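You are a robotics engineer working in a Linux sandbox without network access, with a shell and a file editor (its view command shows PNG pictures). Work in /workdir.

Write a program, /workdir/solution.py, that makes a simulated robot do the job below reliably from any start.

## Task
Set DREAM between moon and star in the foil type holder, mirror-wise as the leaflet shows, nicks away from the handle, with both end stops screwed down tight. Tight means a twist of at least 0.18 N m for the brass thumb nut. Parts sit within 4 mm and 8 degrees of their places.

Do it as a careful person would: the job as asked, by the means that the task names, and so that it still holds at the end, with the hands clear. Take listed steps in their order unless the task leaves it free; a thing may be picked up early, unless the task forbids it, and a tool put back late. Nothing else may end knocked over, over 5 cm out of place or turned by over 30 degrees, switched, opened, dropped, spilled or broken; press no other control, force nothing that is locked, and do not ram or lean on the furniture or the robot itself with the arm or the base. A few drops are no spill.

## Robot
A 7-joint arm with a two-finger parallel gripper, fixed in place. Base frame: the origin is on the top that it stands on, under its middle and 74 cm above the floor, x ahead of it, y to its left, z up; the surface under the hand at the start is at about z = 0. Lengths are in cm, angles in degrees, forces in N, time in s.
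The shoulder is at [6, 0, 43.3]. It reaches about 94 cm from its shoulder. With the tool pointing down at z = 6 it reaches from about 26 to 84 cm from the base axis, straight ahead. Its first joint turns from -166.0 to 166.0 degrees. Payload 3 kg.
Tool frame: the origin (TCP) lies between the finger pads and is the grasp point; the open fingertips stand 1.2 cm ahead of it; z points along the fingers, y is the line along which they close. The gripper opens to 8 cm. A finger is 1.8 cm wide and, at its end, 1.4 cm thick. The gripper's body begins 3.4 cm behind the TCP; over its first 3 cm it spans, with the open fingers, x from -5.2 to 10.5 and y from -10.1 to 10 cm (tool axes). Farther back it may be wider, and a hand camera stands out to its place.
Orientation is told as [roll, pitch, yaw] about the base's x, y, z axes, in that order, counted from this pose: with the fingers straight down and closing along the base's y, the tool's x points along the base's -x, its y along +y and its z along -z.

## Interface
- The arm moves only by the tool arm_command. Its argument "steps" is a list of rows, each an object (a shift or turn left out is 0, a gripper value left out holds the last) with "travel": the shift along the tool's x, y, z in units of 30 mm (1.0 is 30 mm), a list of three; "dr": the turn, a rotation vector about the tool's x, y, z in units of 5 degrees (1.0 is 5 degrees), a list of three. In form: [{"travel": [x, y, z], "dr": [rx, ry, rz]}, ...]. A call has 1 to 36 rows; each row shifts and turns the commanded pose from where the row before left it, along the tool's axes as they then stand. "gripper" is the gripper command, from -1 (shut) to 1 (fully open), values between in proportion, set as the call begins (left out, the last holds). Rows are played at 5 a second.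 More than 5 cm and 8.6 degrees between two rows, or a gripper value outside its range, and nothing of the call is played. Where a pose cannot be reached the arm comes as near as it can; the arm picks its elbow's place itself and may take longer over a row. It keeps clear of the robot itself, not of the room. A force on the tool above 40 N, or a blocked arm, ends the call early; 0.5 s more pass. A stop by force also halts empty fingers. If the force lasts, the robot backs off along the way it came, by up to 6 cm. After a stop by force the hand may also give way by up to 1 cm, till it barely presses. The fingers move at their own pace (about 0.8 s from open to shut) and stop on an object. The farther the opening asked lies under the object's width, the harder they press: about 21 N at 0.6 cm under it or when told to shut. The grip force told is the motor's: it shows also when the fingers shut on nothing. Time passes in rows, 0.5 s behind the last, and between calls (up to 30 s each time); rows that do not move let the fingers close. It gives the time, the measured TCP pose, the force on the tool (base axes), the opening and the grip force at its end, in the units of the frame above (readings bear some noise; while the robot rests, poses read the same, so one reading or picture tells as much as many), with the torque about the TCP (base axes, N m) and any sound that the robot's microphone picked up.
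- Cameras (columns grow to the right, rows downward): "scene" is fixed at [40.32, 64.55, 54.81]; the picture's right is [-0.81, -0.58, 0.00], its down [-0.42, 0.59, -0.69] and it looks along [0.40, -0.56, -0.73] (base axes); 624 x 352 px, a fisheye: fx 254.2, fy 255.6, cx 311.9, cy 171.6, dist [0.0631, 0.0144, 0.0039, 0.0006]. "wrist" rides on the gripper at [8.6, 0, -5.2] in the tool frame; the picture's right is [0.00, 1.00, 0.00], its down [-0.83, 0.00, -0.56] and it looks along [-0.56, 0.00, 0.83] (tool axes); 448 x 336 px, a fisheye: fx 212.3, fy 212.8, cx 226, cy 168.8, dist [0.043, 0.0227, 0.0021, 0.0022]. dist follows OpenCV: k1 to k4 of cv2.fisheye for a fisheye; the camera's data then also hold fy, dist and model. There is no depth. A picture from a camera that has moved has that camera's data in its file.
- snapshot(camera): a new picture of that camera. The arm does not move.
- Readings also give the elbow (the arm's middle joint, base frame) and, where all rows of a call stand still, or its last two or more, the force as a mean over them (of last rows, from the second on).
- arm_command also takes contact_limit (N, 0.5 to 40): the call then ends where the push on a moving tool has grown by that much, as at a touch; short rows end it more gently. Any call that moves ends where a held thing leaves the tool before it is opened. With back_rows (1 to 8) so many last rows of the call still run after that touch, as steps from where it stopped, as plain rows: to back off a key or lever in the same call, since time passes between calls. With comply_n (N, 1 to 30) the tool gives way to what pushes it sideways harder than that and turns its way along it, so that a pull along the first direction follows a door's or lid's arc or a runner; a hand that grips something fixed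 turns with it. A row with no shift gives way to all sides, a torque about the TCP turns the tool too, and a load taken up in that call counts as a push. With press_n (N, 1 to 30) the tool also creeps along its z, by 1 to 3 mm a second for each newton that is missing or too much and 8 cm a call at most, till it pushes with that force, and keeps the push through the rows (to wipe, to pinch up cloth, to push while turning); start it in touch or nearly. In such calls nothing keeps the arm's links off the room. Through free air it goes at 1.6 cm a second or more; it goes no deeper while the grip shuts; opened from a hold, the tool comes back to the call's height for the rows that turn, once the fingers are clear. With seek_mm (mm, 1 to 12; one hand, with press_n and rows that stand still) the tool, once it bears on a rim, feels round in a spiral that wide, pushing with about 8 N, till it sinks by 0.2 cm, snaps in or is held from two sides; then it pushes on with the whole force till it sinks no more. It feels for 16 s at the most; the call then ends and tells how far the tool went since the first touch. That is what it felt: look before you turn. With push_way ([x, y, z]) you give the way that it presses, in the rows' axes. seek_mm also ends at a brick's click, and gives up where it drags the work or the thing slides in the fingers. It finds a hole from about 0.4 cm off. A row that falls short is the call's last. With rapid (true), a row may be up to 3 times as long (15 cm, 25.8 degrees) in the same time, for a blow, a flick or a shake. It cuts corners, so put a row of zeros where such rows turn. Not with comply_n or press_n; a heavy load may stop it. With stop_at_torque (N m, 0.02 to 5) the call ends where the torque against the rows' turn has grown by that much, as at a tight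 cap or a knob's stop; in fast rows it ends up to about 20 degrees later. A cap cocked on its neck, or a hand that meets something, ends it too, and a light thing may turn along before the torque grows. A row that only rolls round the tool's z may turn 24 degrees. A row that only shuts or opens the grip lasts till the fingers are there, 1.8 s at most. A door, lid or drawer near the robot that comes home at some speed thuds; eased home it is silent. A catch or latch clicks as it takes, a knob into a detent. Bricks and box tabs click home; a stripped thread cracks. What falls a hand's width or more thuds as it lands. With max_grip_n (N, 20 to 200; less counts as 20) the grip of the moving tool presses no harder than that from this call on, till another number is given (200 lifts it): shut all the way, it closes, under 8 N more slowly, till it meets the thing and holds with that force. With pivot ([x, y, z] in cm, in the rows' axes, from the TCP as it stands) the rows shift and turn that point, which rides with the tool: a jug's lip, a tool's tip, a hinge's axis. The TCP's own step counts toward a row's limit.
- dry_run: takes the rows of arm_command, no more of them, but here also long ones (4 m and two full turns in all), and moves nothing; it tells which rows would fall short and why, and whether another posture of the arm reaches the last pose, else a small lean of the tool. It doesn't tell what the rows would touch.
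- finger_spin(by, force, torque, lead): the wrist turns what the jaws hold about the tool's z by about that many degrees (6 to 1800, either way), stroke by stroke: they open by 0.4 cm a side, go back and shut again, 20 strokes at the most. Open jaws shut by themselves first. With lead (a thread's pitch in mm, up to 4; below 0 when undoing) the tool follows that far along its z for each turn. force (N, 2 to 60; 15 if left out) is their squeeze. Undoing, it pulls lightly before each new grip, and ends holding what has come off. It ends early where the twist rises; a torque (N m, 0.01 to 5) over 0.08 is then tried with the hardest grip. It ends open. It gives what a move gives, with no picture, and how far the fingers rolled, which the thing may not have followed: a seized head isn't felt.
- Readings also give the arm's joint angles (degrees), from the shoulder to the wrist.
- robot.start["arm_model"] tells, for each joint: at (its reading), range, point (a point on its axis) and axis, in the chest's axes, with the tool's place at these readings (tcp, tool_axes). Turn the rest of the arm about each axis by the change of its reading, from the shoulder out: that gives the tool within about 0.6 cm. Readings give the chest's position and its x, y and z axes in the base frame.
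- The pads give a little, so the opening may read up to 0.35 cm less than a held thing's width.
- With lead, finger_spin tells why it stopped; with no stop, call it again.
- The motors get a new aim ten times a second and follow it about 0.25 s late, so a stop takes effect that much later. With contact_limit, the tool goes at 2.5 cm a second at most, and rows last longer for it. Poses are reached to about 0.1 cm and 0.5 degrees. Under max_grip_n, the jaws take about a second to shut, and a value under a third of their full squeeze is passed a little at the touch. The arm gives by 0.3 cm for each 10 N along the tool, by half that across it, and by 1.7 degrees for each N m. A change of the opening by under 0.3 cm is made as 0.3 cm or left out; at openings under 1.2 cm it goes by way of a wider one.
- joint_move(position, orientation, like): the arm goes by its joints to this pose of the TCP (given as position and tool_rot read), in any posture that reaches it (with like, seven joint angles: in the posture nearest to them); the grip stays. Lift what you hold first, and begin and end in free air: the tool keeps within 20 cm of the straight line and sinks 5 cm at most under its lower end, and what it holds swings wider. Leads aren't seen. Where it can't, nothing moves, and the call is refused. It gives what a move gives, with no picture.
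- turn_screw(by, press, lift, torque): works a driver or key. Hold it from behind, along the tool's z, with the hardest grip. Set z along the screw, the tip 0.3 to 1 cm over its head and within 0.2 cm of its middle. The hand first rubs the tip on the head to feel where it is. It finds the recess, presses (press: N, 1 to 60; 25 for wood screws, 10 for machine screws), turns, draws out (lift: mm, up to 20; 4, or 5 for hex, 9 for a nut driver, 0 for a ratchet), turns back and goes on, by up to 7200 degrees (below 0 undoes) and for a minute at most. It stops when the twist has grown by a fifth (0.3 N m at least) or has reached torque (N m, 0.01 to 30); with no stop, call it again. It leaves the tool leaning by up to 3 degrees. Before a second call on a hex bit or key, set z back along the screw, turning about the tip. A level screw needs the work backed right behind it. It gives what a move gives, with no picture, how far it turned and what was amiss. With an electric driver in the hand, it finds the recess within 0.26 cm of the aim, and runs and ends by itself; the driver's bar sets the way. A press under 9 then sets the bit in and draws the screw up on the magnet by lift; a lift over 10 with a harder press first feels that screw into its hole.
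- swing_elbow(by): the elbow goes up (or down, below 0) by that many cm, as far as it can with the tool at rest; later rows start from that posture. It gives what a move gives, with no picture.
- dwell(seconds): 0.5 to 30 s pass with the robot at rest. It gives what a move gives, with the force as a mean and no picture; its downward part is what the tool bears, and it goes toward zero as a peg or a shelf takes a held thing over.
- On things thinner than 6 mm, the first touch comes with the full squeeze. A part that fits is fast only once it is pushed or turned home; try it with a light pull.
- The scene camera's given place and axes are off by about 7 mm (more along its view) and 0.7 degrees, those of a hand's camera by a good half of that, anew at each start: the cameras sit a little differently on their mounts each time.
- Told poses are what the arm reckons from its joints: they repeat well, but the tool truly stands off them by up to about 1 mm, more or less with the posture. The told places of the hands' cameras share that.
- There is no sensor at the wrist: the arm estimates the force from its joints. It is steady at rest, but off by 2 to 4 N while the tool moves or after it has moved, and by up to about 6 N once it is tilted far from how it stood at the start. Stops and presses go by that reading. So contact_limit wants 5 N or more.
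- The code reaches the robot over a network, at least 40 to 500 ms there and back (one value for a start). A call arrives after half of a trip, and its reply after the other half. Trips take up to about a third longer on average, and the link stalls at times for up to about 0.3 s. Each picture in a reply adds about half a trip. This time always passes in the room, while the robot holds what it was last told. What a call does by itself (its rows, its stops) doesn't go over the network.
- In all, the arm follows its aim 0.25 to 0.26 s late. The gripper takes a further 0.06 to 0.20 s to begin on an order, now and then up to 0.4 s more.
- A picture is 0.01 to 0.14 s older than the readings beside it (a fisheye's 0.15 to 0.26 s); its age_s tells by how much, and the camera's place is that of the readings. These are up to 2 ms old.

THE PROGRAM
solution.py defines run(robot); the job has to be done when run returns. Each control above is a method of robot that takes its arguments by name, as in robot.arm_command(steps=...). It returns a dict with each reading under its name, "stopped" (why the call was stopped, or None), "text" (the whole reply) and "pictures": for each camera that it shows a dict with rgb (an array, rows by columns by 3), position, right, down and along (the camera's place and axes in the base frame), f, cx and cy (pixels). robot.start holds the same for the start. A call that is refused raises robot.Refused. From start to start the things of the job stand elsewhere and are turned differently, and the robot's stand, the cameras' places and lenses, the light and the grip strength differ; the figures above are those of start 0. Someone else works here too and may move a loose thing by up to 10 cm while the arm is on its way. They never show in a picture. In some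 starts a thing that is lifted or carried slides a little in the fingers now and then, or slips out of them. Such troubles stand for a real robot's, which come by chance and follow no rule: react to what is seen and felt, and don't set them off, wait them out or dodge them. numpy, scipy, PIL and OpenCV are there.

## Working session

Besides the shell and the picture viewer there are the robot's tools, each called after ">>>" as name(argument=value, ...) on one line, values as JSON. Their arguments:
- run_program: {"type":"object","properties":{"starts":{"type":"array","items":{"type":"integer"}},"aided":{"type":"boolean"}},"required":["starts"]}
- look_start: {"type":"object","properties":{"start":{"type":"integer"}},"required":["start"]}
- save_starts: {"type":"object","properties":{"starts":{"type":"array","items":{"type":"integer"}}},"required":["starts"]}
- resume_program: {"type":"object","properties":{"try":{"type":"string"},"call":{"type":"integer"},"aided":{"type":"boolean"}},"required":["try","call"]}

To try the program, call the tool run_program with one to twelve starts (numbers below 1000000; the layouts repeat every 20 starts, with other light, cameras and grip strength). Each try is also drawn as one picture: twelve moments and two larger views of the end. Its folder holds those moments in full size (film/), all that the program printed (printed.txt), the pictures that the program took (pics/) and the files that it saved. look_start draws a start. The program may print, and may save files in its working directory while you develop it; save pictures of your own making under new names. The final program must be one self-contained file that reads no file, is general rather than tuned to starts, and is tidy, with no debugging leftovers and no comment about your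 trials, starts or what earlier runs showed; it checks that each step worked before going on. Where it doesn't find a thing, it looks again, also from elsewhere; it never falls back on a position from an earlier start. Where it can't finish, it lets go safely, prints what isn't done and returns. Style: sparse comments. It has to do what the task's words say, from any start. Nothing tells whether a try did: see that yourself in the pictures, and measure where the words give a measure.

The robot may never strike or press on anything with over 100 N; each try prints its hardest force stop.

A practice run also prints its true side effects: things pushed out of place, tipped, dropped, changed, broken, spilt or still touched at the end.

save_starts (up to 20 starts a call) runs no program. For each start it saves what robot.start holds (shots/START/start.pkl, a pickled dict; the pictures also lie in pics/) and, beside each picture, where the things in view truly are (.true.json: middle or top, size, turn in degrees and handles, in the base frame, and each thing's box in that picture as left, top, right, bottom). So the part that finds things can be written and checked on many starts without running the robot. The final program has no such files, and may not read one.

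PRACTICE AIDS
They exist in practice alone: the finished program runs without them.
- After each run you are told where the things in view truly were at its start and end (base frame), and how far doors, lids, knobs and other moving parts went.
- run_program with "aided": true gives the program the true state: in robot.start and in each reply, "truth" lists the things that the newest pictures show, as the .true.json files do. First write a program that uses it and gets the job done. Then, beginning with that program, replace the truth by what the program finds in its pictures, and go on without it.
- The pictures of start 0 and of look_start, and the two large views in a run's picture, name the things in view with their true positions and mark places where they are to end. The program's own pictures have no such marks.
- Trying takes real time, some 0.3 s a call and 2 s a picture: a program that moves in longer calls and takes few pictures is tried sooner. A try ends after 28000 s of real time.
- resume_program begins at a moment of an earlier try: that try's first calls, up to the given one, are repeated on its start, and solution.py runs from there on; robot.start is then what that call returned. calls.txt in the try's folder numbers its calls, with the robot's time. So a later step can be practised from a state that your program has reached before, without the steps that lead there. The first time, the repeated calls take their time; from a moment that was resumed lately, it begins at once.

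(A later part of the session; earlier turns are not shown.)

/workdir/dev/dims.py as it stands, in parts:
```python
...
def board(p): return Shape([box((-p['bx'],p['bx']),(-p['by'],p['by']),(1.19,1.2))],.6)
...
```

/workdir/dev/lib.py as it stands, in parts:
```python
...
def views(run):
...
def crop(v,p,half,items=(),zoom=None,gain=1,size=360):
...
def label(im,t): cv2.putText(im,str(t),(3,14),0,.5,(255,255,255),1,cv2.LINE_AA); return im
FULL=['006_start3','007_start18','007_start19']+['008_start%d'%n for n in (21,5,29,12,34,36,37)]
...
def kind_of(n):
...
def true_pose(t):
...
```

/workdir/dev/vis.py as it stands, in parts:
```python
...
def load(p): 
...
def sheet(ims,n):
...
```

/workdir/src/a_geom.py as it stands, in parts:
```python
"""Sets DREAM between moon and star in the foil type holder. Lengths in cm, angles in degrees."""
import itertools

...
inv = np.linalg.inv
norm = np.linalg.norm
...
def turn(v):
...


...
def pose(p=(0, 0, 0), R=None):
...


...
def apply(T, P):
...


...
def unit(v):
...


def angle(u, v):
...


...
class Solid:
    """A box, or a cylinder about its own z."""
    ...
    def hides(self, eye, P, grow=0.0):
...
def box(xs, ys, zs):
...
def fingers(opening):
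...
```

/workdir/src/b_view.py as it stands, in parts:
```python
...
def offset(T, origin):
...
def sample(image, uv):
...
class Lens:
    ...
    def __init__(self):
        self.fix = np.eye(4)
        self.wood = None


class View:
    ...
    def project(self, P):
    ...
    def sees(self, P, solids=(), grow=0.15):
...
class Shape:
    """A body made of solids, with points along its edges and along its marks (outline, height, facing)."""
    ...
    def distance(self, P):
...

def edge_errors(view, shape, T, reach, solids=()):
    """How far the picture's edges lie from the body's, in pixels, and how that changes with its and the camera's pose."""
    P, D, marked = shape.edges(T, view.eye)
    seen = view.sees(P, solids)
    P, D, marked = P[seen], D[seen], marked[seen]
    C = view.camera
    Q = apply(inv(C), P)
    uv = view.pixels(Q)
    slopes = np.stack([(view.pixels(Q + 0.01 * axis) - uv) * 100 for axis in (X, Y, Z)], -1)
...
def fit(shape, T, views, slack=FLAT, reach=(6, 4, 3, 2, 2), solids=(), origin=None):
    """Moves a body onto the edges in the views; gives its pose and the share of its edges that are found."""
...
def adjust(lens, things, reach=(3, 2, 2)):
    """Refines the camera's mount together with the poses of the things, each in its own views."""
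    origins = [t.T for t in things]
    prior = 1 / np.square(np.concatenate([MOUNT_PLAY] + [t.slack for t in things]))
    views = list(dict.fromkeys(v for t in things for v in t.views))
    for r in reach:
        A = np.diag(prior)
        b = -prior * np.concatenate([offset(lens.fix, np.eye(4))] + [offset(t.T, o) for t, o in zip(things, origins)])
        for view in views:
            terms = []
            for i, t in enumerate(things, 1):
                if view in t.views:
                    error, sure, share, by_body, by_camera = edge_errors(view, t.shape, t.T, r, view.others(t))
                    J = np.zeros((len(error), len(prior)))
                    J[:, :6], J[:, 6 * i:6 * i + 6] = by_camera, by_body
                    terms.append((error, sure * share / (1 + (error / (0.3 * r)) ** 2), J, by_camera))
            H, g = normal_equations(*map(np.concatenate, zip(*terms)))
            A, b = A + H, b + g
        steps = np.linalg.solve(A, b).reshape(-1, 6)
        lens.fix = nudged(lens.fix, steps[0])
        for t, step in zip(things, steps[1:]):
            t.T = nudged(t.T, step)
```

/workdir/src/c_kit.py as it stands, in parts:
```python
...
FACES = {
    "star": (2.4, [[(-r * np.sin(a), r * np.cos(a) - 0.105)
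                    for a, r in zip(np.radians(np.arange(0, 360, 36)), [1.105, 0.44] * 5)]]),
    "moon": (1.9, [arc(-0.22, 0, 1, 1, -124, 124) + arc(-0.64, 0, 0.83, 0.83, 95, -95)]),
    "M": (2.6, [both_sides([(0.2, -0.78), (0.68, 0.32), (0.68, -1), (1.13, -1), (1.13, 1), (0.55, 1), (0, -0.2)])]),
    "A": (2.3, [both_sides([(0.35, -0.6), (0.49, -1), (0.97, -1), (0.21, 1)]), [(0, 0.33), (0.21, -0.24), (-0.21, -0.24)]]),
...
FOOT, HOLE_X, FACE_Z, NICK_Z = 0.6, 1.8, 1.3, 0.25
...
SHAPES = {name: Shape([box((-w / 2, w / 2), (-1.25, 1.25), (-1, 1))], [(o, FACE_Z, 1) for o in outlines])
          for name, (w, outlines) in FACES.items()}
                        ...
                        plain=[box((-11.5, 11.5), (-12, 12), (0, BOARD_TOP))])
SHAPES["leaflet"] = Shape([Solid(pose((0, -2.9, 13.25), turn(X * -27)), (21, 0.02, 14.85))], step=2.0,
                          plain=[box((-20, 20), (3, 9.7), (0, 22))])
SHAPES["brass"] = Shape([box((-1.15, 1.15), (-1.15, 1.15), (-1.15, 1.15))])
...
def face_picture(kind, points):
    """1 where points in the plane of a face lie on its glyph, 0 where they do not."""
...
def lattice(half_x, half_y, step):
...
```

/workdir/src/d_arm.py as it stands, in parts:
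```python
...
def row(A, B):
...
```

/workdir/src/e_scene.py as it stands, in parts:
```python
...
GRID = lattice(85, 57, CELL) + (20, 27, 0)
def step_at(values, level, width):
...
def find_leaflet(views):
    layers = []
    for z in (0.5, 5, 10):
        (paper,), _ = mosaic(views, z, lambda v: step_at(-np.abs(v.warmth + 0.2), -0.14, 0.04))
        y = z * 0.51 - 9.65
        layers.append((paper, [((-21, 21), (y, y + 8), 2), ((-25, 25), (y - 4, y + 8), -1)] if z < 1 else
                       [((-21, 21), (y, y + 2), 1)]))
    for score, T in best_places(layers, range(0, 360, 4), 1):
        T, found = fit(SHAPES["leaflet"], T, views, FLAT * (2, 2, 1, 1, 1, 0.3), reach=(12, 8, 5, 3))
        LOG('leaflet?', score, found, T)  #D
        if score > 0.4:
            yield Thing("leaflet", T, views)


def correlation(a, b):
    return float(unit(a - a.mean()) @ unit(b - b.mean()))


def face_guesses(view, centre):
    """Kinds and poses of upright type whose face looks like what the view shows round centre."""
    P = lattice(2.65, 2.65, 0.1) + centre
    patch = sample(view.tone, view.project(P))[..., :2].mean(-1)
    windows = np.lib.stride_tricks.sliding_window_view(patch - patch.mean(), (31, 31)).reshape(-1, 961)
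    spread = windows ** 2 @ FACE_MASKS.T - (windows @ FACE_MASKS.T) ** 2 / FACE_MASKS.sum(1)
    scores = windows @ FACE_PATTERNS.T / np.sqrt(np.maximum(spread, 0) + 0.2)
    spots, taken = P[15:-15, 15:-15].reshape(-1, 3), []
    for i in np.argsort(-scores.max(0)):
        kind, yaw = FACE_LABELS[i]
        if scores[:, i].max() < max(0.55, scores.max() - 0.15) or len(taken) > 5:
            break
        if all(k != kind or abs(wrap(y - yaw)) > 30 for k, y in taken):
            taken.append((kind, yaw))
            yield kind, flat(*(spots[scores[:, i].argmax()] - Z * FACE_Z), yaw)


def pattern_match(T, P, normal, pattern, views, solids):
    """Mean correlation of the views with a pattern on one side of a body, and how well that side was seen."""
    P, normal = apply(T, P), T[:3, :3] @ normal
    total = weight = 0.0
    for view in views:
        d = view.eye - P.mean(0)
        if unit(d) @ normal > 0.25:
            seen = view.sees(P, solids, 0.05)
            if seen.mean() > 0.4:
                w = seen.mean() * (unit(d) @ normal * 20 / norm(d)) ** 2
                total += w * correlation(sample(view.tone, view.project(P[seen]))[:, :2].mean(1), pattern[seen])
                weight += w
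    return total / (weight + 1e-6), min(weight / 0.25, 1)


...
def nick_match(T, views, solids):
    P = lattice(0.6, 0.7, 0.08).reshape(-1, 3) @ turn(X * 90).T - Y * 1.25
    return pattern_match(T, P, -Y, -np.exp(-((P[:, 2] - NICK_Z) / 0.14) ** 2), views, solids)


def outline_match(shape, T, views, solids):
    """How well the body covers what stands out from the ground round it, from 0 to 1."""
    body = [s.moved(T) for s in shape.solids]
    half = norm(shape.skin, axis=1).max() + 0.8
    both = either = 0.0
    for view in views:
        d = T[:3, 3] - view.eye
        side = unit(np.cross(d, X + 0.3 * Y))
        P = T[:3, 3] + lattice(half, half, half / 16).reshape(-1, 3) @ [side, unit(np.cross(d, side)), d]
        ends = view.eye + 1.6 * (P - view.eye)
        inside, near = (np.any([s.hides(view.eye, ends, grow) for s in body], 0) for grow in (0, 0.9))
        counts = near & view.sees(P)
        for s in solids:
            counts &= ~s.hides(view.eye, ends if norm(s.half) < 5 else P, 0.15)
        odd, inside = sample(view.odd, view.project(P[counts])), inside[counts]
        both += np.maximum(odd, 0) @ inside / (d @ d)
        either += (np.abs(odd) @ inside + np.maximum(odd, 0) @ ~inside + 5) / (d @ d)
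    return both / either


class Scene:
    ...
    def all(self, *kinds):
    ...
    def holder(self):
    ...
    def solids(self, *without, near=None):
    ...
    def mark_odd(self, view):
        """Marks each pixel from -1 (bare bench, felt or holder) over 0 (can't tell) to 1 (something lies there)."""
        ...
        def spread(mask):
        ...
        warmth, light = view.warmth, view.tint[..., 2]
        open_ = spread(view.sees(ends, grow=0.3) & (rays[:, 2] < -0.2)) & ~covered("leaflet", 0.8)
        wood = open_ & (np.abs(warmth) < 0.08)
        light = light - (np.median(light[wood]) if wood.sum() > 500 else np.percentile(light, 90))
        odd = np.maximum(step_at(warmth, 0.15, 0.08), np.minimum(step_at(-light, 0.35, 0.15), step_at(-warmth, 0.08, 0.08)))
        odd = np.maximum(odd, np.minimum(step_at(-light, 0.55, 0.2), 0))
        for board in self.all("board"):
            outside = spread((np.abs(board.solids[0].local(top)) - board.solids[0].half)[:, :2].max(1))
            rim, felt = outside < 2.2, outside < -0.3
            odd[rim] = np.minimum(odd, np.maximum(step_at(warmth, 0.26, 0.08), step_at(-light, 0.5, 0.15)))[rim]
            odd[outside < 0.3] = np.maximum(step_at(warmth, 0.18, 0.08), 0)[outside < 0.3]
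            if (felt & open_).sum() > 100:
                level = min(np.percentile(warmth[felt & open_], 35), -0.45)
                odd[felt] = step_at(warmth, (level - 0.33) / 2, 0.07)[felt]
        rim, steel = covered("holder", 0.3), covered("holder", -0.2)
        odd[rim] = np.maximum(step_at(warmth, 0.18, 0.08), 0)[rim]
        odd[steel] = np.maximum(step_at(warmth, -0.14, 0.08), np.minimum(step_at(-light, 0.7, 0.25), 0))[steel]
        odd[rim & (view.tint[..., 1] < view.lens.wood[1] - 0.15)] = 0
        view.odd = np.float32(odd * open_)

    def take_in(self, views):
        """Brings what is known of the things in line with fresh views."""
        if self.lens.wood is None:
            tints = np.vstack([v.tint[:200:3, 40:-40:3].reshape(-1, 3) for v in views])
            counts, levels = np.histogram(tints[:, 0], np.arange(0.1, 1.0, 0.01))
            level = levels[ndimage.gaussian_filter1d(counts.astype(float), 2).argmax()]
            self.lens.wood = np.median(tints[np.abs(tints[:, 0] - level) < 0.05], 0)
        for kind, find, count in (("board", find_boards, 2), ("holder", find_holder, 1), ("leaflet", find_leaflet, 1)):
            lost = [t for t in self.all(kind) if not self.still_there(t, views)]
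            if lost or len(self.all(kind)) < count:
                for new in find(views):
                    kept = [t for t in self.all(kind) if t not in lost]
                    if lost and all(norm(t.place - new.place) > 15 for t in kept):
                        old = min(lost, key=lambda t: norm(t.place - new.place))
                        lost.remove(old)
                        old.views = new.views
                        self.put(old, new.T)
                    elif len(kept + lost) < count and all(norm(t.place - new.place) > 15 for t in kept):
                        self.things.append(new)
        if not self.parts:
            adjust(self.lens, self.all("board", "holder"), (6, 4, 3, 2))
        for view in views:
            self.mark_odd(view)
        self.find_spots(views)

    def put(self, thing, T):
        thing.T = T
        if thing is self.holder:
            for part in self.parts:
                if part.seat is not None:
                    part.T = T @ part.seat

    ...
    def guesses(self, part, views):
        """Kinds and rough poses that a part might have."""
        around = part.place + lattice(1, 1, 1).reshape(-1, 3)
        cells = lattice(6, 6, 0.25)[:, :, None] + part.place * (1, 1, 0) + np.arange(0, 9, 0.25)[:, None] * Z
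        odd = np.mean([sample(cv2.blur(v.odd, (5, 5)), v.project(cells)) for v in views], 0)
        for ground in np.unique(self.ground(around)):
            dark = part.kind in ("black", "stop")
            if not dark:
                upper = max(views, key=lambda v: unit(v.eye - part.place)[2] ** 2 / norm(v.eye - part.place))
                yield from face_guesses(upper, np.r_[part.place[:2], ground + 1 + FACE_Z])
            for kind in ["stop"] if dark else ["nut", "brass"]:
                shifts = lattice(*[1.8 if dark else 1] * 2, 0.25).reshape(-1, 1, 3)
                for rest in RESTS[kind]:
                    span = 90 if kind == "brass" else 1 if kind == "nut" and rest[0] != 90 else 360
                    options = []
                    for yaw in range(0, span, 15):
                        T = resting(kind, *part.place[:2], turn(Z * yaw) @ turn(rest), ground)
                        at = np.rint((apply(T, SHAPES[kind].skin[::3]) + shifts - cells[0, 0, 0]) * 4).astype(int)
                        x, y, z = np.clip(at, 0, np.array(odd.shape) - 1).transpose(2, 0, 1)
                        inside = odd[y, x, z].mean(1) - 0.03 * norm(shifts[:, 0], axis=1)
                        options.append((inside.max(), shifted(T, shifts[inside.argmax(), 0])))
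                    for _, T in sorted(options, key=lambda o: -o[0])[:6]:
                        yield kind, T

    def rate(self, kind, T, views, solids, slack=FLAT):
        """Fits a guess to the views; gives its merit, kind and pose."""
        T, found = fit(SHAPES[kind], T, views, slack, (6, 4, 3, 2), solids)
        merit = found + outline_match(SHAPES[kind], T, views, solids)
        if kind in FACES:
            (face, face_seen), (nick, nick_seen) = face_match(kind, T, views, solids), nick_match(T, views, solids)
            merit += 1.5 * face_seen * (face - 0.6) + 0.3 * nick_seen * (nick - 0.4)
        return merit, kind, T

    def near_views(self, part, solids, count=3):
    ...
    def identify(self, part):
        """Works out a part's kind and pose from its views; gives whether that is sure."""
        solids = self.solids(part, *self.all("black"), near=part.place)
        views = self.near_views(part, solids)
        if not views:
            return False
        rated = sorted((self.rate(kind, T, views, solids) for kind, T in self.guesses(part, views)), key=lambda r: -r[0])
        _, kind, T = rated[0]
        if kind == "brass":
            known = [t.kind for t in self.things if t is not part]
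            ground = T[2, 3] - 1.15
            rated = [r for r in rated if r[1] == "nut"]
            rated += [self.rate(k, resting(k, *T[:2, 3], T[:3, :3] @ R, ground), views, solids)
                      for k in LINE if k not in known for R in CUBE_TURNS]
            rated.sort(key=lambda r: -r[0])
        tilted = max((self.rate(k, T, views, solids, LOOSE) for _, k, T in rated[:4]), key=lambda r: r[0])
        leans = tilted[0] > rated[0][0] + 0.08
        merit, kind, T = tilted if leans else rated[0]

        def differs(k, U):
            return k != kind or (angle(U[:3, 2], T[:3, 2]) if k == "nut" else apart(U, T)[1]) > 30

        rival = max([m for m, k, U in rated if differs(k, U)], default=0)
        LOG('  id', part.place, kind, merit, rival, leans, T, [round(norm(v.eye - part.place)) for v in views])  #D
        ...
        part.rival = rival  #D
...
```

```bash
cd /workdir && python3 - <<'E'
t=open('src/e_scene.py').read()
t=t.replace('''            rim, felt = outside < 2.2, outside < -0.3
            odd[rim] = np.minimum(odd, np.maximum(step_at(warmth, 0.26, 0.08), step_at(-light, 0.5, 0.15)))[rim]
            odd[outside < 0.3] = np.maximum(step_at(warmth, 0.18, 0.08), 0)[outside < 0.3]
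''','''            flank, felt = spread(board.solids[1].hides(eye, ends, 0.2)) & (outside > 0.6), outside < -0.3
            odd[flank] = np.minimum(odd[flank], 0)
            odd[outside < 0.3] = np.maximum(step_at(warmth, 0.18, 0.08), 0)[outside < 0.3]
''')
t=t.replace('''        for part in self.parts:
            score[np.min''','''        kit = [s.distance(GRID) for t in self.all("board", "holder") for s in t.solids[:1]]
        score[np.min(kit + [np.full(score.shape, 99)], 0) > 24] = -1
        for leaflet in self.all("leaflet"):
            score[apply(inv(leaflet.T), GRID)[..., 1] > 6] = -1
        for part in self.parts:
            score[np.min''')
t=t.replace("FLAT * (2, 2, 1, 1, 1, 0.3), reach=(12, 8, 5, 3))","reach=(16, 14, 12, 10, 8, 6, 4, 3))")
open('src/e_scene.py','w').write(t)
E
cat > dev/t6.py <<'E'
import lib,time
from lib import *
L=[]; lib.LOG=lambda *a: L.append(a); ims=[]
for r in FULL[int(sys.argv[1])::2]:
    V,tr,lens=views(r); sc=Scene(); sc.lens=lens; L.clear()
    sc.take_in([v for v in V if v.tag=='far' or (r=='008_start5' and v.tag=='board')]); t0=time.time()
    C=[v for v in V if v.tag not in('far','fing')]
    for v in C: sc.mark_odd(v)
    lf=[true_pose(t) for t in tr if kind_of(t['name'])=='leaflet']
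    o=r[4:]+' leaf'+str(offset(inv(lf[0])@sc.all('leaflet')[0].T,np.eye(4))[[0,1,5]])
    for p in sc.parts:
        p.views+=C; ok=sc.identify(p)
        if not hasattr(p,'guess'): o+=f' NOVIEW{p.place}'; continue
        m,k,T,sl=p.guess
        t=min([t for t in tr if kind_of(t['name']) not in(None,'board','holder','leaflet')],key=lambda t:norm(t['centre']-T[:3,3]))
        U=true_pose(t); e=offset(T,U); tilt=angle(T[:3,2],Z)
        bad=k!=kind_of(t['name']) or norm(e[:3])>.45 or abs(tilt-t['tilt'])>6 or (k!='nut' and t['tilt']<20 and abs(e[5])>4)
        o+=f' {k}:{m:.2f}/{p.rival:.2f}'+'?'*(not ok)+(f' BAD({kind_of(t["name"])} {e} tilt {tilt:.0f}/{t["tilt"]})' if bad else '')
        if ok: p.kind,p.T=k,T
        if bad or not ok or t['tilt']>3:
            for v in sc.near_views(p,[],2): ims.append(label(crop(v,T[:3,3],int(212*(4.5 if k=='stop' else 2.6)/norm(v.eye-T[:3,3])),[(SHAPES[k],T)],size=200,gain=1.3),f'{r[9:]} {k} {ok}'))
    print(o,'%.0fs'%(time.time()-t0),flush=True)
pickle.dump(ims,open(f'ims{sys.argv[1]}.pkl','wb'))
E
cat > dev/both.sh <<'E'
cd /workdir/dev; export OMP_NUM_THREADS=1; python3 $1 0 > o0.txt 2>&1 & python3 $1 1 > o1.txt 2>&1; wait; cat o0.txt o1.txt
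python3 -c "
from vis import *
ims=sum([pickle.load(open(f'ims{i}.pkl','rb')) for i in (0,1)],[])
if ims: cv2.imwrite('/workdir/v/a.png',sheet(ims[:48],${2:-8}))"
E
bash dev/both.sh t6.py
```

```text
start3 leaf[0.22 1.13 2.05] nut:1.48/1.22 A:1.66/1.23 P:2.07/1.25 L:1.39/1.11 D:2.00/1.48 M:1.75/1.35 star:1.39/1.39? BAD(star [   0.09   -0.01    0.09  -75.16 -163.56    0.03] tilt 180/90) E:1.82/1.27 nut:1.68/1.31 K:1.95/1.43 stop:1.62/1.22 moon:2.05/1.24 stop:1.50/1.00 R:1.91/1.41 11s
start19 leaf[0.65 1.84 2.6 ] A:2.11/1.58 L:2.10/1.19 stop:1.45/0.94 M:1.72/1.53 P:2.03/1.46 E:1.90/1.30 D:1.96/1.41 K:1.93/1.51 nut:1.50/1.29 R:2.04/1.75 moon:2.05/1.40 nut:1.61/1.33 stop:1.59/1.23 star:2.17/1.69 12s
start5 leaf[-0.32  0.58  1.33] L:2.36/1.33 D:2.33/1.51 A:2.26/1.49 P:2.32/1.31 stop:1.80/1.19 nut:1.74/1.35 nut:1.77/1.33 R:2.25/1.61 star:2.29/1.60 6s
start12 leaf[0.68 1.15 3.08] nut:1.69/1.19 E:1.46/1.44? BAD(E [   0.      0.07    0.2    15.49 -179.32    0.01] tilt 180/0) A:2.03/1.59 L:2.25/1.22 P:2.02/1.24 M:1.60/1.59? BAD(M [   0.08    0.21    0.21  129.07 -125.46    0.  ] tilt 180/0) stop:1.57/1.19 D:1.95/1.42 moon:2.00/1.41 R:2.00/1.39 K:2.04/1.62 nut:1.37/1.23 stop:1.66/1.26 star:1.72/1.57 15s
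start36 leaf[0.06 0.63 1.57] E:2.30/1.29 A:2.54/1.69 M:2.22/1.55 L:2.27/1.36 D:1.59/1.58? BAD(star [  -0.01   -0.06    0.11 -170.13   58.68    0.  ] tilt 180/90) D:2.13/1.41 stop:1.76/1.38 K:2.35/1.77 P:2.06/1.29 R:2.27/1.54 stop:1.78/1.20 moon:2.30/1.35 nut:1.53/1.19 nut:1.81/1.26 11s
start18 leaf[1.1  1.17 1.77] M:2.22/1.53 E:1.45/1.21 stop:1.32/1.06 A:2.26/1.42 L:1.93/1.23 P:1.68/1.20 R:1.99/1.34 D:1.81/1.29 K:1.74/1.58 moon:1.91/1.32 nut:1.55/1.20 star:1.70/1.65? stop:1.55/1.08 nut:1.42/1.22 L:0.42/0.38? BAD(D [  1.08   0.3   -0.    -0.     0.   -80.33] tilt 0/0) nut:0.52/0.47? BAD(L [ -7.82  -0.39  -0.92 -72.98 -56.57  38.7 ] tilt 90/0) nut:0.68/0.55? BAD(stop [-6.41 -0.82 -1.22 56.29 80.17 69.17] tilt 90/0) nut:0.57/0.54? BAD(stop [ -5.37  -5.05  -1.22  79.81 -57.25 -70.24] tilt 90/0) nut:0.64/0.58? BAD(star [ 2.99 -0.24 -0.02 -7.97 89.79  9.53] tilt 90/90) nut:0.48/0.47? BAD(star [ 2.37  4.71 -0.02  0.33 90.    1.24] tilt 90/90) 15s
start21 leaf[0.16 0.9  1.98] A:2.16/1.53 P:1.81/1.28 L:2.10/1.15 D:1.53/1.38 BAD(D [-0.03 -0.14  0.05 -7.3   1.84  0.33] tilt 8/0) nut:1.32/1.32? BAD(nut [  0.23   0.53  -0.02 -34.51 -95.82  82.59] tilt 90/90) E:1.55/1.40 BAD(E [  0.18  -0.23   0.11 162.74  63.95   2.26] tilt 175/0) nut:1.42/1.24 M:1.83/1.35 K:2.05/1.57 moon:1.96/1.40 stop:1.60/1.45 R:2.00/1.63 stop:1.57/1.28 star:1.94/1.46 12s
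start29 leaf[0.45 1.19 2.61] nut:1.70/1.19 stop:1.18/0.99? BAD(stop [  -0.17    0.18   -1.11 -174.31  -15.71  -36.8 ] tilt 156/0) M:2.14/1.49 A:2.20/1.68 star:1.92/1.71 L:2.17/1.38 K:2.10/1.55 R:2.14/1.48 D:1.95/1.52 E:2.12/1.28 moon:1.65/1.44 BAD(P [   0.08    0.1     0.19 -179.14   17.43   -0.03] tilt 180/0) moon:2.16/1.38 BAD(moon [ 0.03  0.08  0.07 -0.03  0.6   4.06] tilt 1/0) stop:1.78/1.18 nut:1.71/1.08 15s
start34 leaf[-0.26  0.56  1.23] D:1.39/1.35? BAD(A [   0.04    0.16    0.3  -115.46 -138.09    0.03] tilt 180/0) E:1.34/1.30? BAD(L [   0.28    0.07    0.3  -178.69   21.63   -0.03] tilt 180/0) P:1.61/1.20 D:1.32/1.21 BAD(D [ -0.07  -0.21   0.05 177.96  -7.38   3.24] tilt 177/0) E:1.49/1.18 stop:1.36/1.19 M:1.43/1.43? BAD(M [   0.04   -0.19    0.3    -5.4  -179.92    0.03] tilt 180/0) nut:1.26/1.07 nut:1.62/1.25 stop:1.56/1.18 R:1.79/1.34 moon:1.60/1.17 A:1.46/1.24 BAD(star [   0.05   -0.06    0.66 -168.3    49.59   -0.34] tilt 175/7) K:1.76/1.39 22s
start37 leaf[0.1  1.81 3.45] stop:1.60/1.27 M:2.21/1.41 A:2.14/1.54 K:2.14/1.59 R:2.13/1.37 moon:2.13/1.45 nut:1.52/1.23 E:2.06/1.29 P:2.11/1.34 L:2.18/1.24 D:2.03/1.39 stop:1.66/1.21 star:1.84/1.66 nut:1.64/1.42 9s
```

View /workdir/v/a.png

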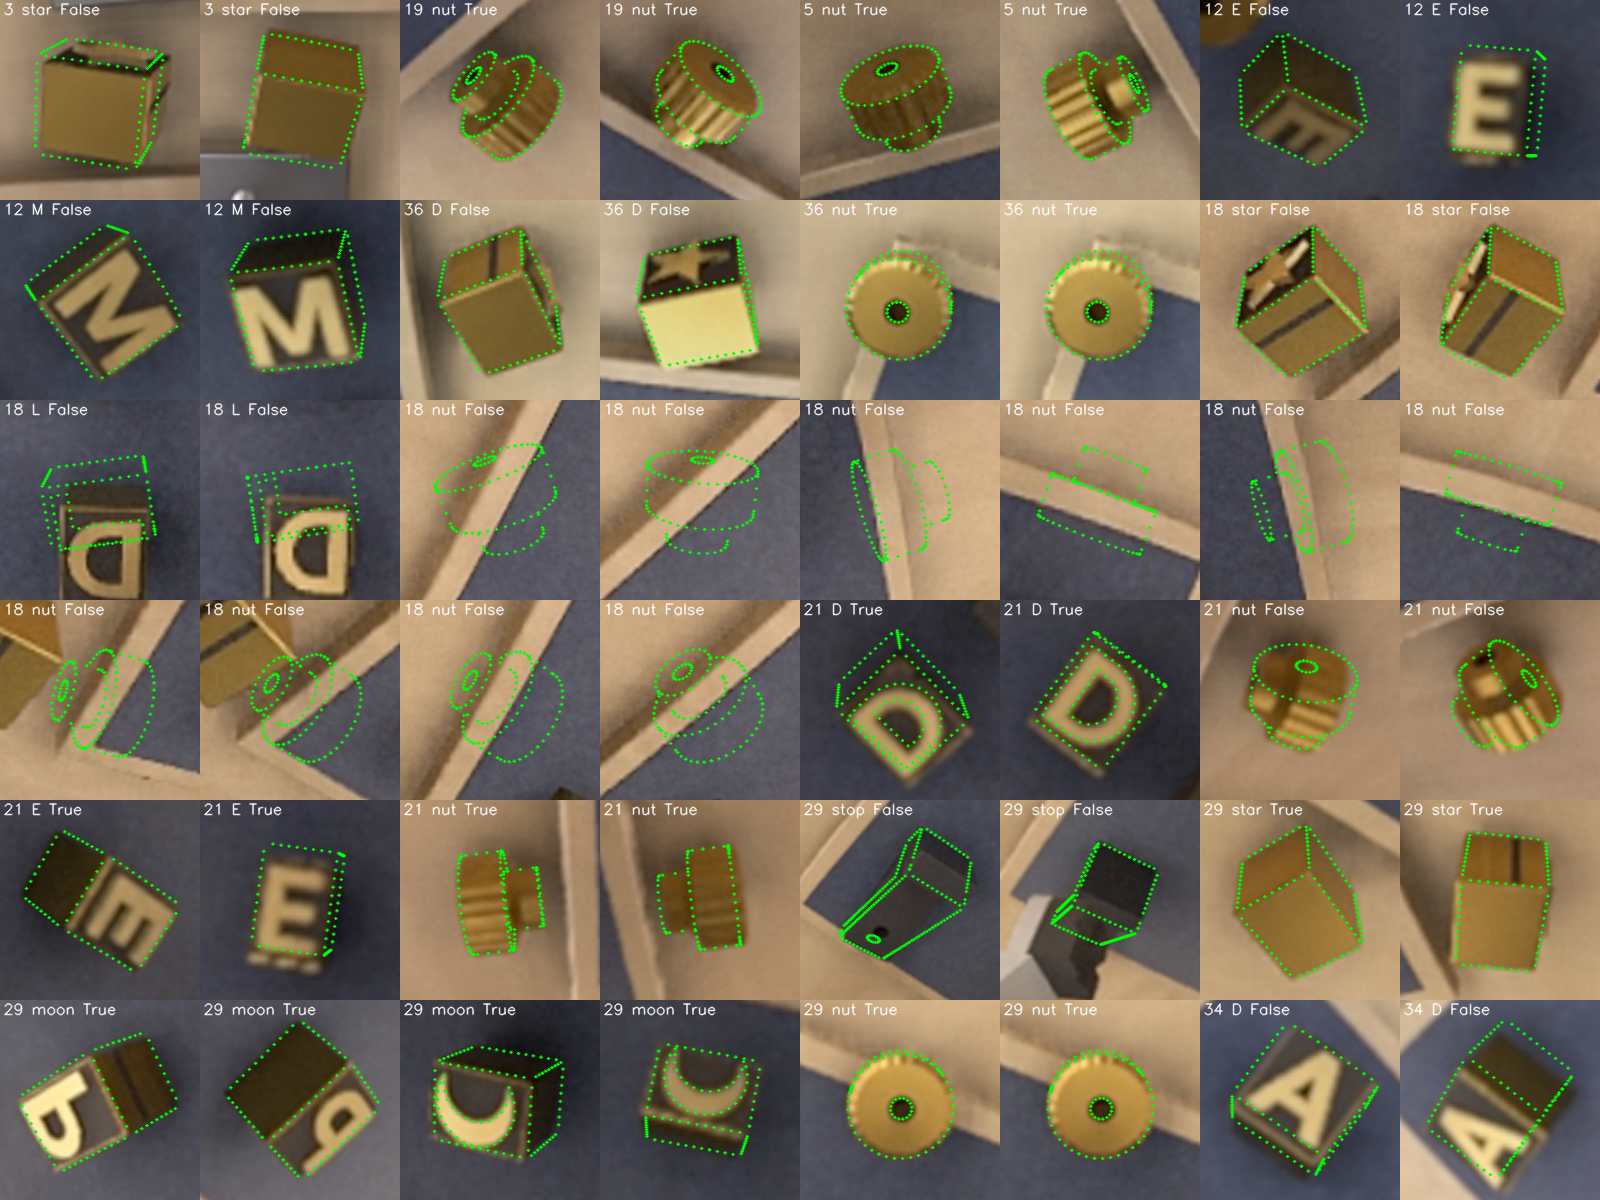

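```bash
cd /workdir/dev && cat > t7.py <<'E'
from lib import *
C=pickle.load(open('cal0.pkl','rb')); ims=[]; A=[]
g=lattice(2.5,2.5,.025)[:200,:200]
for r in FULL:
    V,tr,lens=views(r); lens.fix=C[r][0]
    med=np.median([v.rgb for v in V[:11]],0).astype(np.float32); v=V[0]; row=[]
    for s in (-1,1):
        P=np.stack([1-g[...,1]-1,s*(v.opening/2+1+g[...,0]),0*g[...,0]+1.0],-1)
        row.append(sample(med,v.project(apply(v.tool,P)))[...,::-1])
    A.append(row); ims.append(label(np.vstack(row).astype(np.uint8).copy(),r[9:]))
top=cv2.resize(np.hstack(ims),None,fx=.9,fy=.9)
m=np.mean(A,0); big=[]
for k in range(2):
    b=cv2.resize(m[k],(450,450)).astype(np.uint8)
    for i in range(0,451,45):
        for j in range(0,451,45): cv2.drawMarker(b,(i,j),(0,0,255),0,4)
    big.append(b)
for r,i in (('008_start21',4),('008_start37',7)):
    V,tr,lens=views(r); lens.fix=C[r][0]; T=[true_pose(t) for t in tr if kind_of(t['name'])=='leaflet'][0]
    big.append(crop(V[i],T[:3,3]+Z*12,150,[(SHAPES['leaflet'],T)],size=450))
cv2.imwrite('/workdir/v/a.png',np.vstack([top,np.hstack(big)]))
pickle.dump(m,open('fing.pkl','wb'))
E
python3 t7.py
```

```text
(no output)
```

View /workdir/v/a.png

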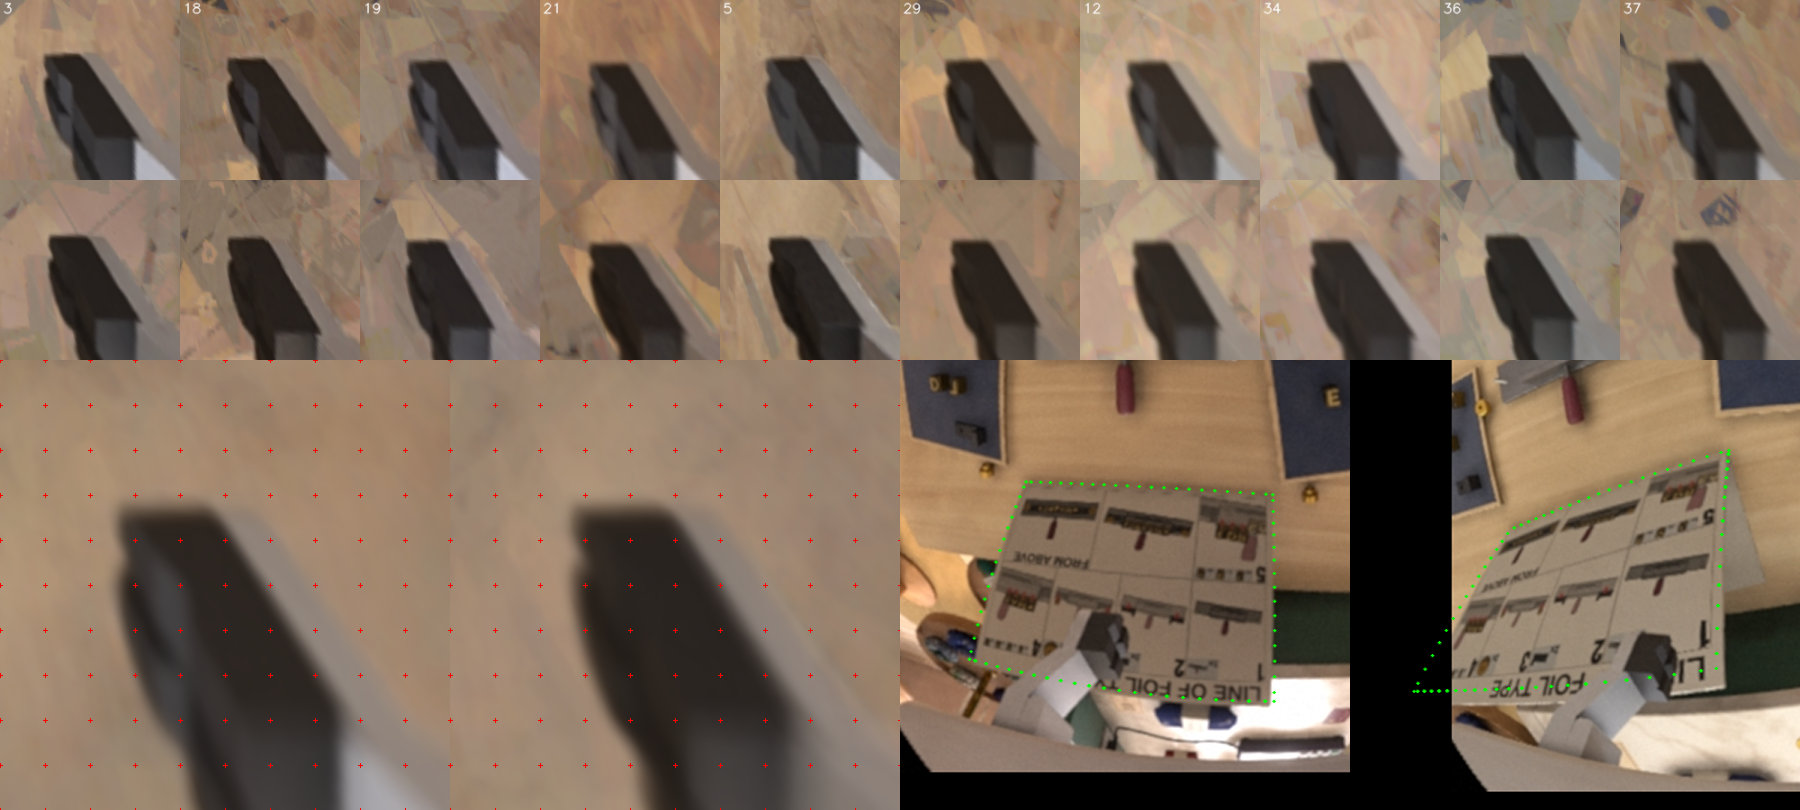

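```bash
cd /workdir && python3 - <<'E'
t=open('src/b_view.py').read()
t=t.replace('''def edge_errors(''','''class Fingertips:
    """The edges of the wide open black fingertips as the hand camera sees them."""
    step = 0.1
    LINES = np.array([[(0.88, 4.05, 0.98), (0.88, 4.72, 0.98)], [(0.88, 4.885, 0.8), (0.88, 4.83, -0.25)],
                      [(-0.8, 4.02, 0.63), (-0.4, 3.91, 1.0)]])

    def edges(self, T, eye):
        lines = np.vstack([self.LINES[:, ::-1], self.LINES * (1, -1, 1)])
        P = np.vstack([np.linspace(a, b, 6) for a, b in lines])
        D = np.repeat(unit(lines[:, 0] - lines[:, 1]), 6, 0) * SIGN
        return apply(T, P), D @ T[:3, :3].T, np.ones(len(P), bool)
SIGN = 1


def edge_errors(''')
open('src/b_view.py','w').write(t)
E
cd dev; cat > t7.py <<'E'
import lib,copy
from lib import *
C=pickle.load(open('cal0.pkl','rb')); LF=[]; E=[]
for r in FULL:
    V,tr,lens=views(r); lens.fix=C[r][0]
    v=copy.copy(V[0]); v.tone=np.median([v.tone for v in V[:11]],0); v.robot=[]
    for lib.SIGN in (1,-1):
        e,su,sh,_,_=edge_errors(v,Fingertips(),v.tool,4)
        if su.mean()>.8: print(lib.SIGN,v.opening,e.reshape(6,6).mean(1),su.mean().round(2),sh.mean().round(2)); E.append(e)
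    LF.append(([true_pose(t) for t in tr if kind_of(t['name'])=='leaflet'][0],V[1:10]))
print(np.mean(E,0).reshape(6,6)[:,[0,5]].ravel())
for lean in (27,28,29,30,31):
    o=[]
    for y0 in (-9.9,-9.6,-9.3):
      for h in (26,26.4):
        a=np.radians(lean); S=Shape([Solid(pose((0,y0+h/2*np.tan(a),h/2),turn(X*-lean)),(21,.02,h/2/np.cos(a)))],step=2.)
        o.append(np.mean([fit(S,T,vs,reach=(3,2))[1] for T,vs in LF[::2]]))
    print(lean,np.array(o))
E
OMP_NUM_THREADS=1 python3 t7.py
```

```text
1 8.0 [1.15 1.74 0.05 1.76 0.08 1.96] 1.0 1.49
1 8.0 [0.53 0.77 0.91 0.25 0.86 1.12] 1.0 1.47
1 7.99 [-0.55 -1.28  2.19 -0.57  0.17  0.88] 0.99 1.42
1 8.0 [-1.77 -0.44  0.59 -1.81 -0.53  0.96] 1.0 1.46
1 8.0 [ 0.43  1.44  0.14  0.22 -0.39  1.86] 1.0 1.51
1 8.0 [-0.7   1.43 -0.49 -0.48 -1.12  2.21] 1.0 1.43
1 8.0 [-1.26  1.8  -1.25 -1.12 -0.52  1.4 ] 1.0 1.39
1 8.01 [-0.66  1.72 -0.63 -0.77 -0.3   1.23] 1.0 1.49
1 8.0 [ 1.08 -0.05  1.62  1.34  1.62  0.06] 1.0 1.46
1 7.99 [-0.83  2.33 -1.31 -0.89 -1.04  2.1 ] 1.0 1.47
[-0.22 -0.32  1.61  0.27 -0.41  0.17 -0.34 -0.11 -0.81  0.5   1.43  0.8 ]
27 [0.46 0.49 0.51 0.54 0.51 0.55]
28 [0.51 0.55 0.56 0.58 0.56 0.57]
29 [0.58 0.55 0.64 0.62 0.62 0.67]
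30 [0.55 0.65 0.57 0.68 0.57 0.65]
31 [0.55 0.56 0.6  0.58 0.58 0.54]
```

```bash
cd /workdir && python3 - <<'E'
import re
t=open('src/b_view.py').read()
t=t.replace("[[(0.88, 4.05, 0.98), (0.88, 4.72, 0.98)], [(0.88, 4.885, 0.8), (0.88, 4.83, -0.25)],\n                      [(-0.8, 4.02, 0.63), (-0.4, 3.91, 1.0)]]","[[(0.88, 4.05, 0.97), (0.88, 4.72, 0.97)], [(0.88, 4.875, 0.8), (0.88, 4.875, -0.25)],\n                      [(-0.8, 3.98, 0.63), (-0.4, 3.9, 1.0)]]").replace(" * SIGN","").replace("SIGN = 1\n","")
t=t.replace("        self.wood = None\n","""        self.wood = self.fingers = None

    def learn(self, views):
        tints = np.vstack([v.tint[:200:3, 40:-40:3].reshape(-1, 3) for v in views])
        counts, levels = np.histogram(tints[:, 0], np.arange(0.1, 1.0, 0.01))
        level = levels[ndimage.gaussian_filter1d(counts.astype(float), 2).argmax()]
        self.wood = np.median(tints[np.abs(tints[:, 0] - level) < 0.05], 0)
        self.fingers = copy.copy(views[0])
        self.fingers.tone, self.fingers.robot = np.median([v.tone for v in views], 0), []
""")
t=t.replace('''zip(things, origins)])
''','''zip(things, origins)])
        error, sure, _, _, J = edge_errors(lens.fingers, Fingertips(), lens.fingers.tool, 2 * r)
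        w = sure / (1 + (error / (0.6 * r)) ** 2)
        A[:6, :6] += J.T * w @ J
        b[:6] += J.T @ (w * error)
''')
open('src/b_view.py','w').write(t)
t=open('src/a_geom.py').read().replace("import itertools","import copy\nimport itertools"); open('src/a_geom.py','w').write(t)
t=open('src/c_kit.py').read().replace("Solid(pose((0, -2.9, 13.25), turn(X * -27)), (21, 0.02, 14.85))","Solid(pose((0, -1.9, 13.2), turn(X * -30)), (21, 0.02, 15.25))").replace("box((-20, 20), (3, 9.7), (0, 22))","box((-20, 20), (4, 9.7), (0, 22))"); open('src/c_kit.py','w').write(t)
t=open('src/e_scene.py').read()
a=t.index("            tints = np.vstack"); b=t.index('        for kind, find, count in')
t=t[:a]+"            self.lens.learn(views)\n"+t[b:]
t=t.replace('(6, 4, 3, 2))\n        for view','(9, 7, 5, 4, 3, 2))\n        for view')
t=t.replace("spread(board.solids[1].hides(eye, ends, 0.2)) & (outside > 0.6)","spread(board.solids[1].hides(eye, ends, 0.01 * norm(eye - board.place)))")
a=t.index("def pattern_match"); b=t.index("def outline_match")
t=t[:a]+'''def side_match(T, P, normal, pattern, views, solids):
    """For one side of a body: its correlation with a pattern, the texture left over, and how well it was seen."""
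    P, normal = apply(T, P), T[:3, :3] @ normal
    total, weight = np.zeros(2), 0.0
    for view in views:
        d = view.eye - P.mean(0)
        seen = view.sees(P, solids, 0.05) if unit(d) @ normal > 0.25 else np.zeros(1)
        if seen.mean() > 0.4:
            tones = sample(view.tone, view.project(P[seen]) + lattice(2, 2, 1).reshape(-1, 1, 3)[..., :2])[..., 1]
            tones -= tones.mean(1, keepdims=True)
            likeness = unit(tones) @ unit(pattern[seen] - pattern[seen].mean())
            w = seen.mean() * (unit(d) @ normal * 20 / norm(d)) ** 2
            total += w * np.array([likeness.max(), (tones.std(1) * np.sqrt(1 - np.maximum(likeness, 0) ** 2)).min()])
            weight += w
    return (*(total / (weight + 1e-6)), min(weight / 0.25, 1))


def face_match(kind, T, views, solids=()):
    P = lattice(FACES[kind][0] / 2 - 0.1, 1.12, 0.1).reshape(-1, 3) + Z * FACE_Z
    return side_match(T, P, Z, face_picture(kind, P), views, solids)


def type_match(kind, T, views, solids):
    """Above 0 where glyph, nick and bare sides show as they should."""
    likeness, _, seen = face_match(kind, T, views, solids)
    merit = 1.5 * seen * (likeness - 0.55)
    for normal, side in ((-Y, X), (Y, X), (X, Y), (-X, Y), (-Z, X)):
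        P = (lattice(0.75, 0.75, 0.09).reshape(-1, 3) + Z) @ [side, np.cross(normal, side), normal]
        P = P * SHAPES[kind].solids[0].half
        nicked = normal[1] < 0
        likeness, texture, seen = side_match(T, P, normal, nicked * -np.exp(-(P[:, 2] / 0.14) ** 2), views, solids)
        merit += seen * (0.3 * nicked * (likeness - 0.4) - np.clip(1.5 * (texture - 0.07), 0, 0.4))
    return merit


'''+t[b:]
t=t.replace('''            (face, face_seen), (nick, nick_seen) = face_match(kind, T, views, solids), nick_match(T, views, solids)
            merit += 1.5 * face_seen * (face - 0.6) + 0.3 * nick_seen * (nick - 0.4)
''','''            merit += type_match(kind, T, views, solids)
''').replace('''if r[1] == "nut"]''','''if r[1] != "brass"]''').replace("key=lambda o: -o[0])[:6]","key=lambda o: -o[0])[:8 if dark else 16]")
t=t.replace("(P[:, 2] / 0.14)","((P[:, 2] - NICK_Z) / 0.14)")
t=t[:t.index("def correlation")]+t[t.index("def face_guesses"):]
open('src/e_scene.py','w').write(t)
t=open('dev/t6.py').read()
t=t.replace("    for v in C: sc.mark_odd(v)","    sc.holder.views+=[v for v in C if v.tag=='holder']; adjust(lens,sc.all('board','holder'))\n    for v in C: sc.mark_odd(v)").replace("or t['tilt']>3:","or (t['tilt']>3 and k!='nut'):").replace("o+=f' {k}:{m:.2f}/{p.rival:.2f}'+","o+=(bad or not ok or m-p.rival<.25)*f' {k}:{m:.2f}/{p.rival:.2f}'+")
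open('dev/t6.py','w').write(t)
E
bash dev/both.sh t6.py
```

```text
Traceback (most recent call last):
  File "/workdir/dev/t6.py", line 19, in <module>
    o+=(bad or not ok or m-p.rival<.25)*f' {k}:{m:.2f}/{p.rival:.2f}'+'?'*(not ok)+(f' BAD({kind_of(t["name"])} {e} tilt {tilt:.0f}/{t["tilt"]})' if bad else '')
       ~~~~~~~~~~~~~~~~~~~~~~~~~~~~~~~~^~~~~~~~~~~~~~~~~~~~~~~~~~~~~~
TypeError: can't multiply sequence by non-int of type 'numpy.bool'
Traceback (most recent call last):
  File "/workdir/dev/t6.py", line 19, in <module>
    o+=(bad or not ok or m-p.rival<.25)*f' {k}:{m:.2f}/{p.rival:.2f}'+'?'*(not ok)+(f' BAD({kind_of(t["name"])} {e} tilt {tilt:.0f}/{t["tilt"]})' if bad else '')
       ~~~~~~~~~~~~~~~~~~~~~~~~~~~~~~~~^~~~~~~~~~~~~~~~~~~~~~~~~~~~~~
TypeError: can't multiply sequence by non-int of type 'numpy.bool'
```

View /workdir/v/a.png

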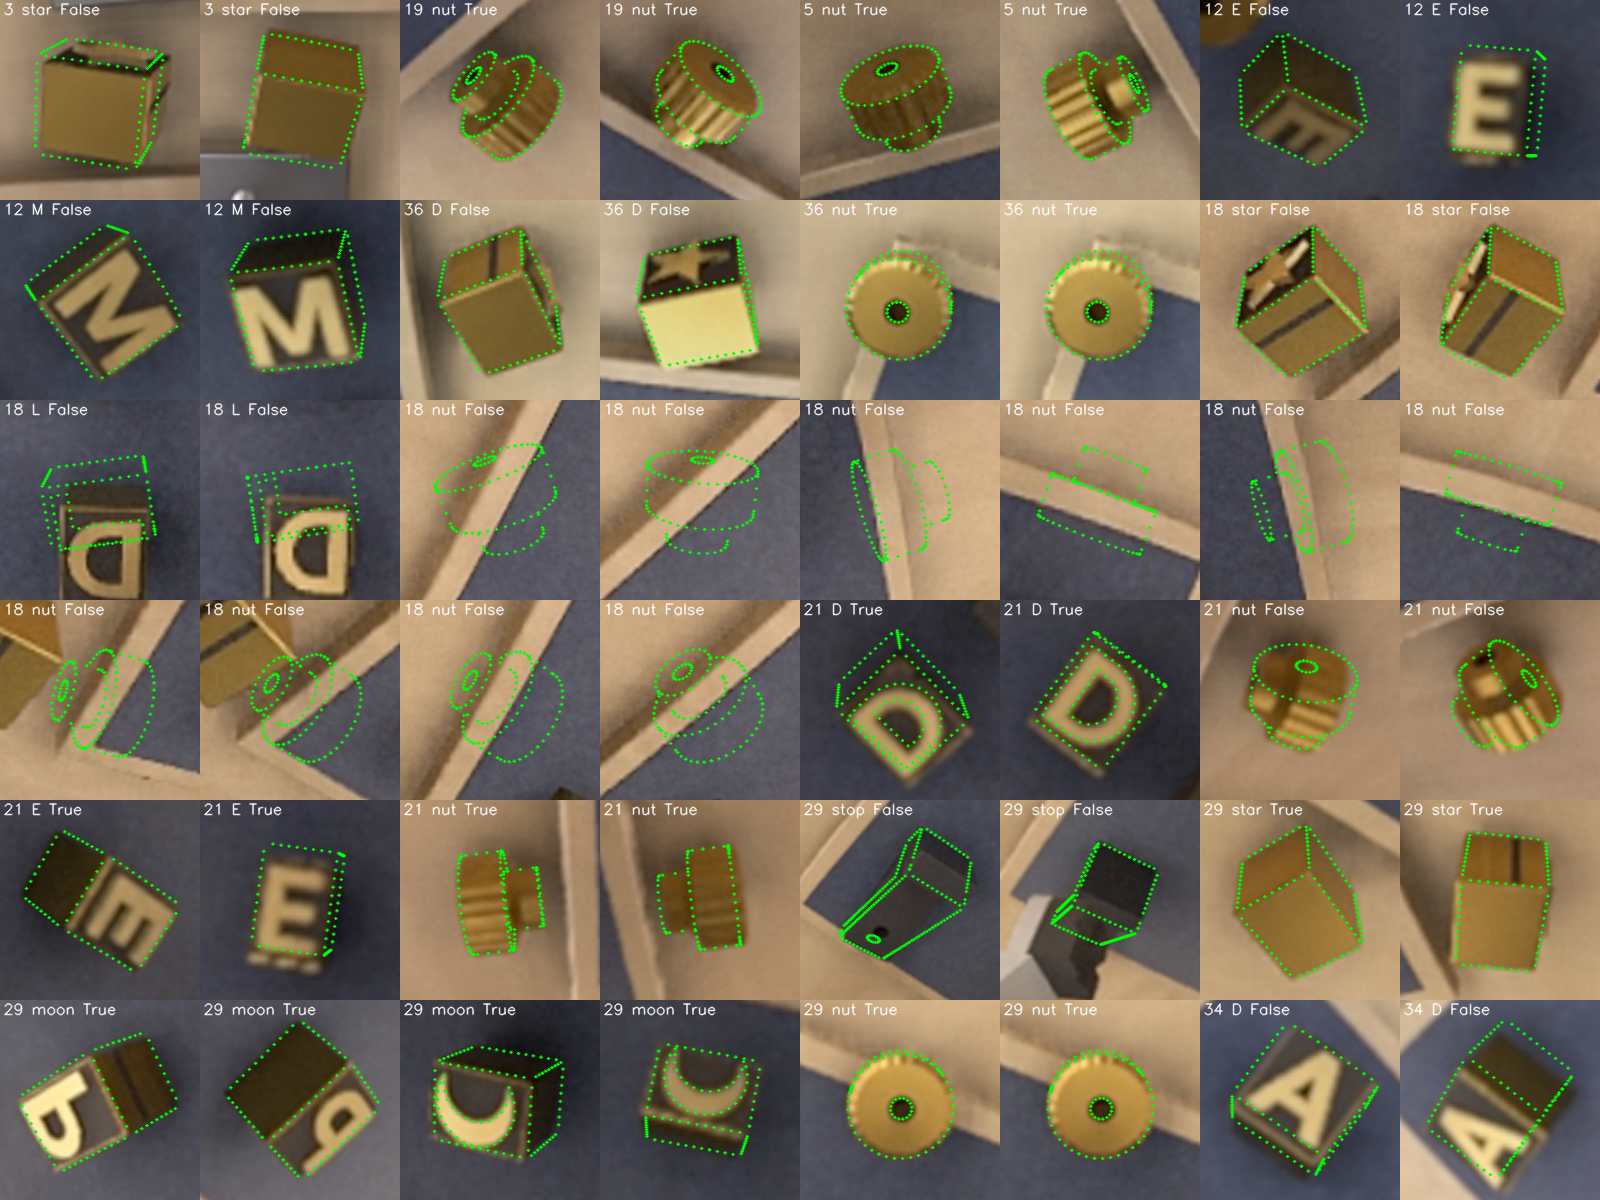

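```bash
cd /workdir && sed -i 's/o+=(bad or not ok or m-p.rival<.25)\*/o+=int(bad or not ok or m-p.rival<.25)*/' dev/t6.py && bash dev/both.sh t6.py
```

```text
start3 leaf[0.31 0.51 1.21] star:1.56/1.47 BAD(star [  0.13   0.01   0.05  72.26 160.64   2.28] tilt 176/90) 15s
start19 leaf[0.64 1.49 2.63] 16s
start5 leaf[-0.3   0.12  0.58] 9s
start12 leaf[0.66 0.27 2.28] 13s
start36 leaf[ 0.   -0.03  0.68] 17s
start18 leaf[0.96 0.9  1.64] NOVIEW[80.   30.16  2.4 ] nut:0.85/0.61? BAD(stop [ -5.64  -3.19  -1.39  70.63 -49.47 -74.17] tilt 79/0) L:1.00/0.71? BAD(stop [  -5.89    1.53   -1.94   17.47   -2.76 -163.45] tilt 12/0) nut:0.56/0.55? BAD(L [ -8.    -0.38  -0.92 -79.16 -44.96  26.  ] tilt 90/0) nut:0.69/0.69? BAD(star [   2.73    0.92   -0.02  102.84   38.45 -102.15] tilt 90/90) nut:0.64/0.63? BAD(star [  2.53   4.21  -0.02 -99.92  43.71 100.67] tilt 90/90) 20s
start21 leaf[ 0.02 -0.11  0.11] nut:1.46/1.23 13s
start29 leaf[0.26 0.47 1.03] star:1.91/1.85? nut:0.58/0.48? BAD(nut [  0.66   0.2   -0.7    4.43 115.97 104.98] tilt 93/7) 16s
start34 leaf[-0.2   0.01  0.3 ] nut:1.54/1.32 13s
start37 leaf[0.42 1.24 3.03] 13s
```

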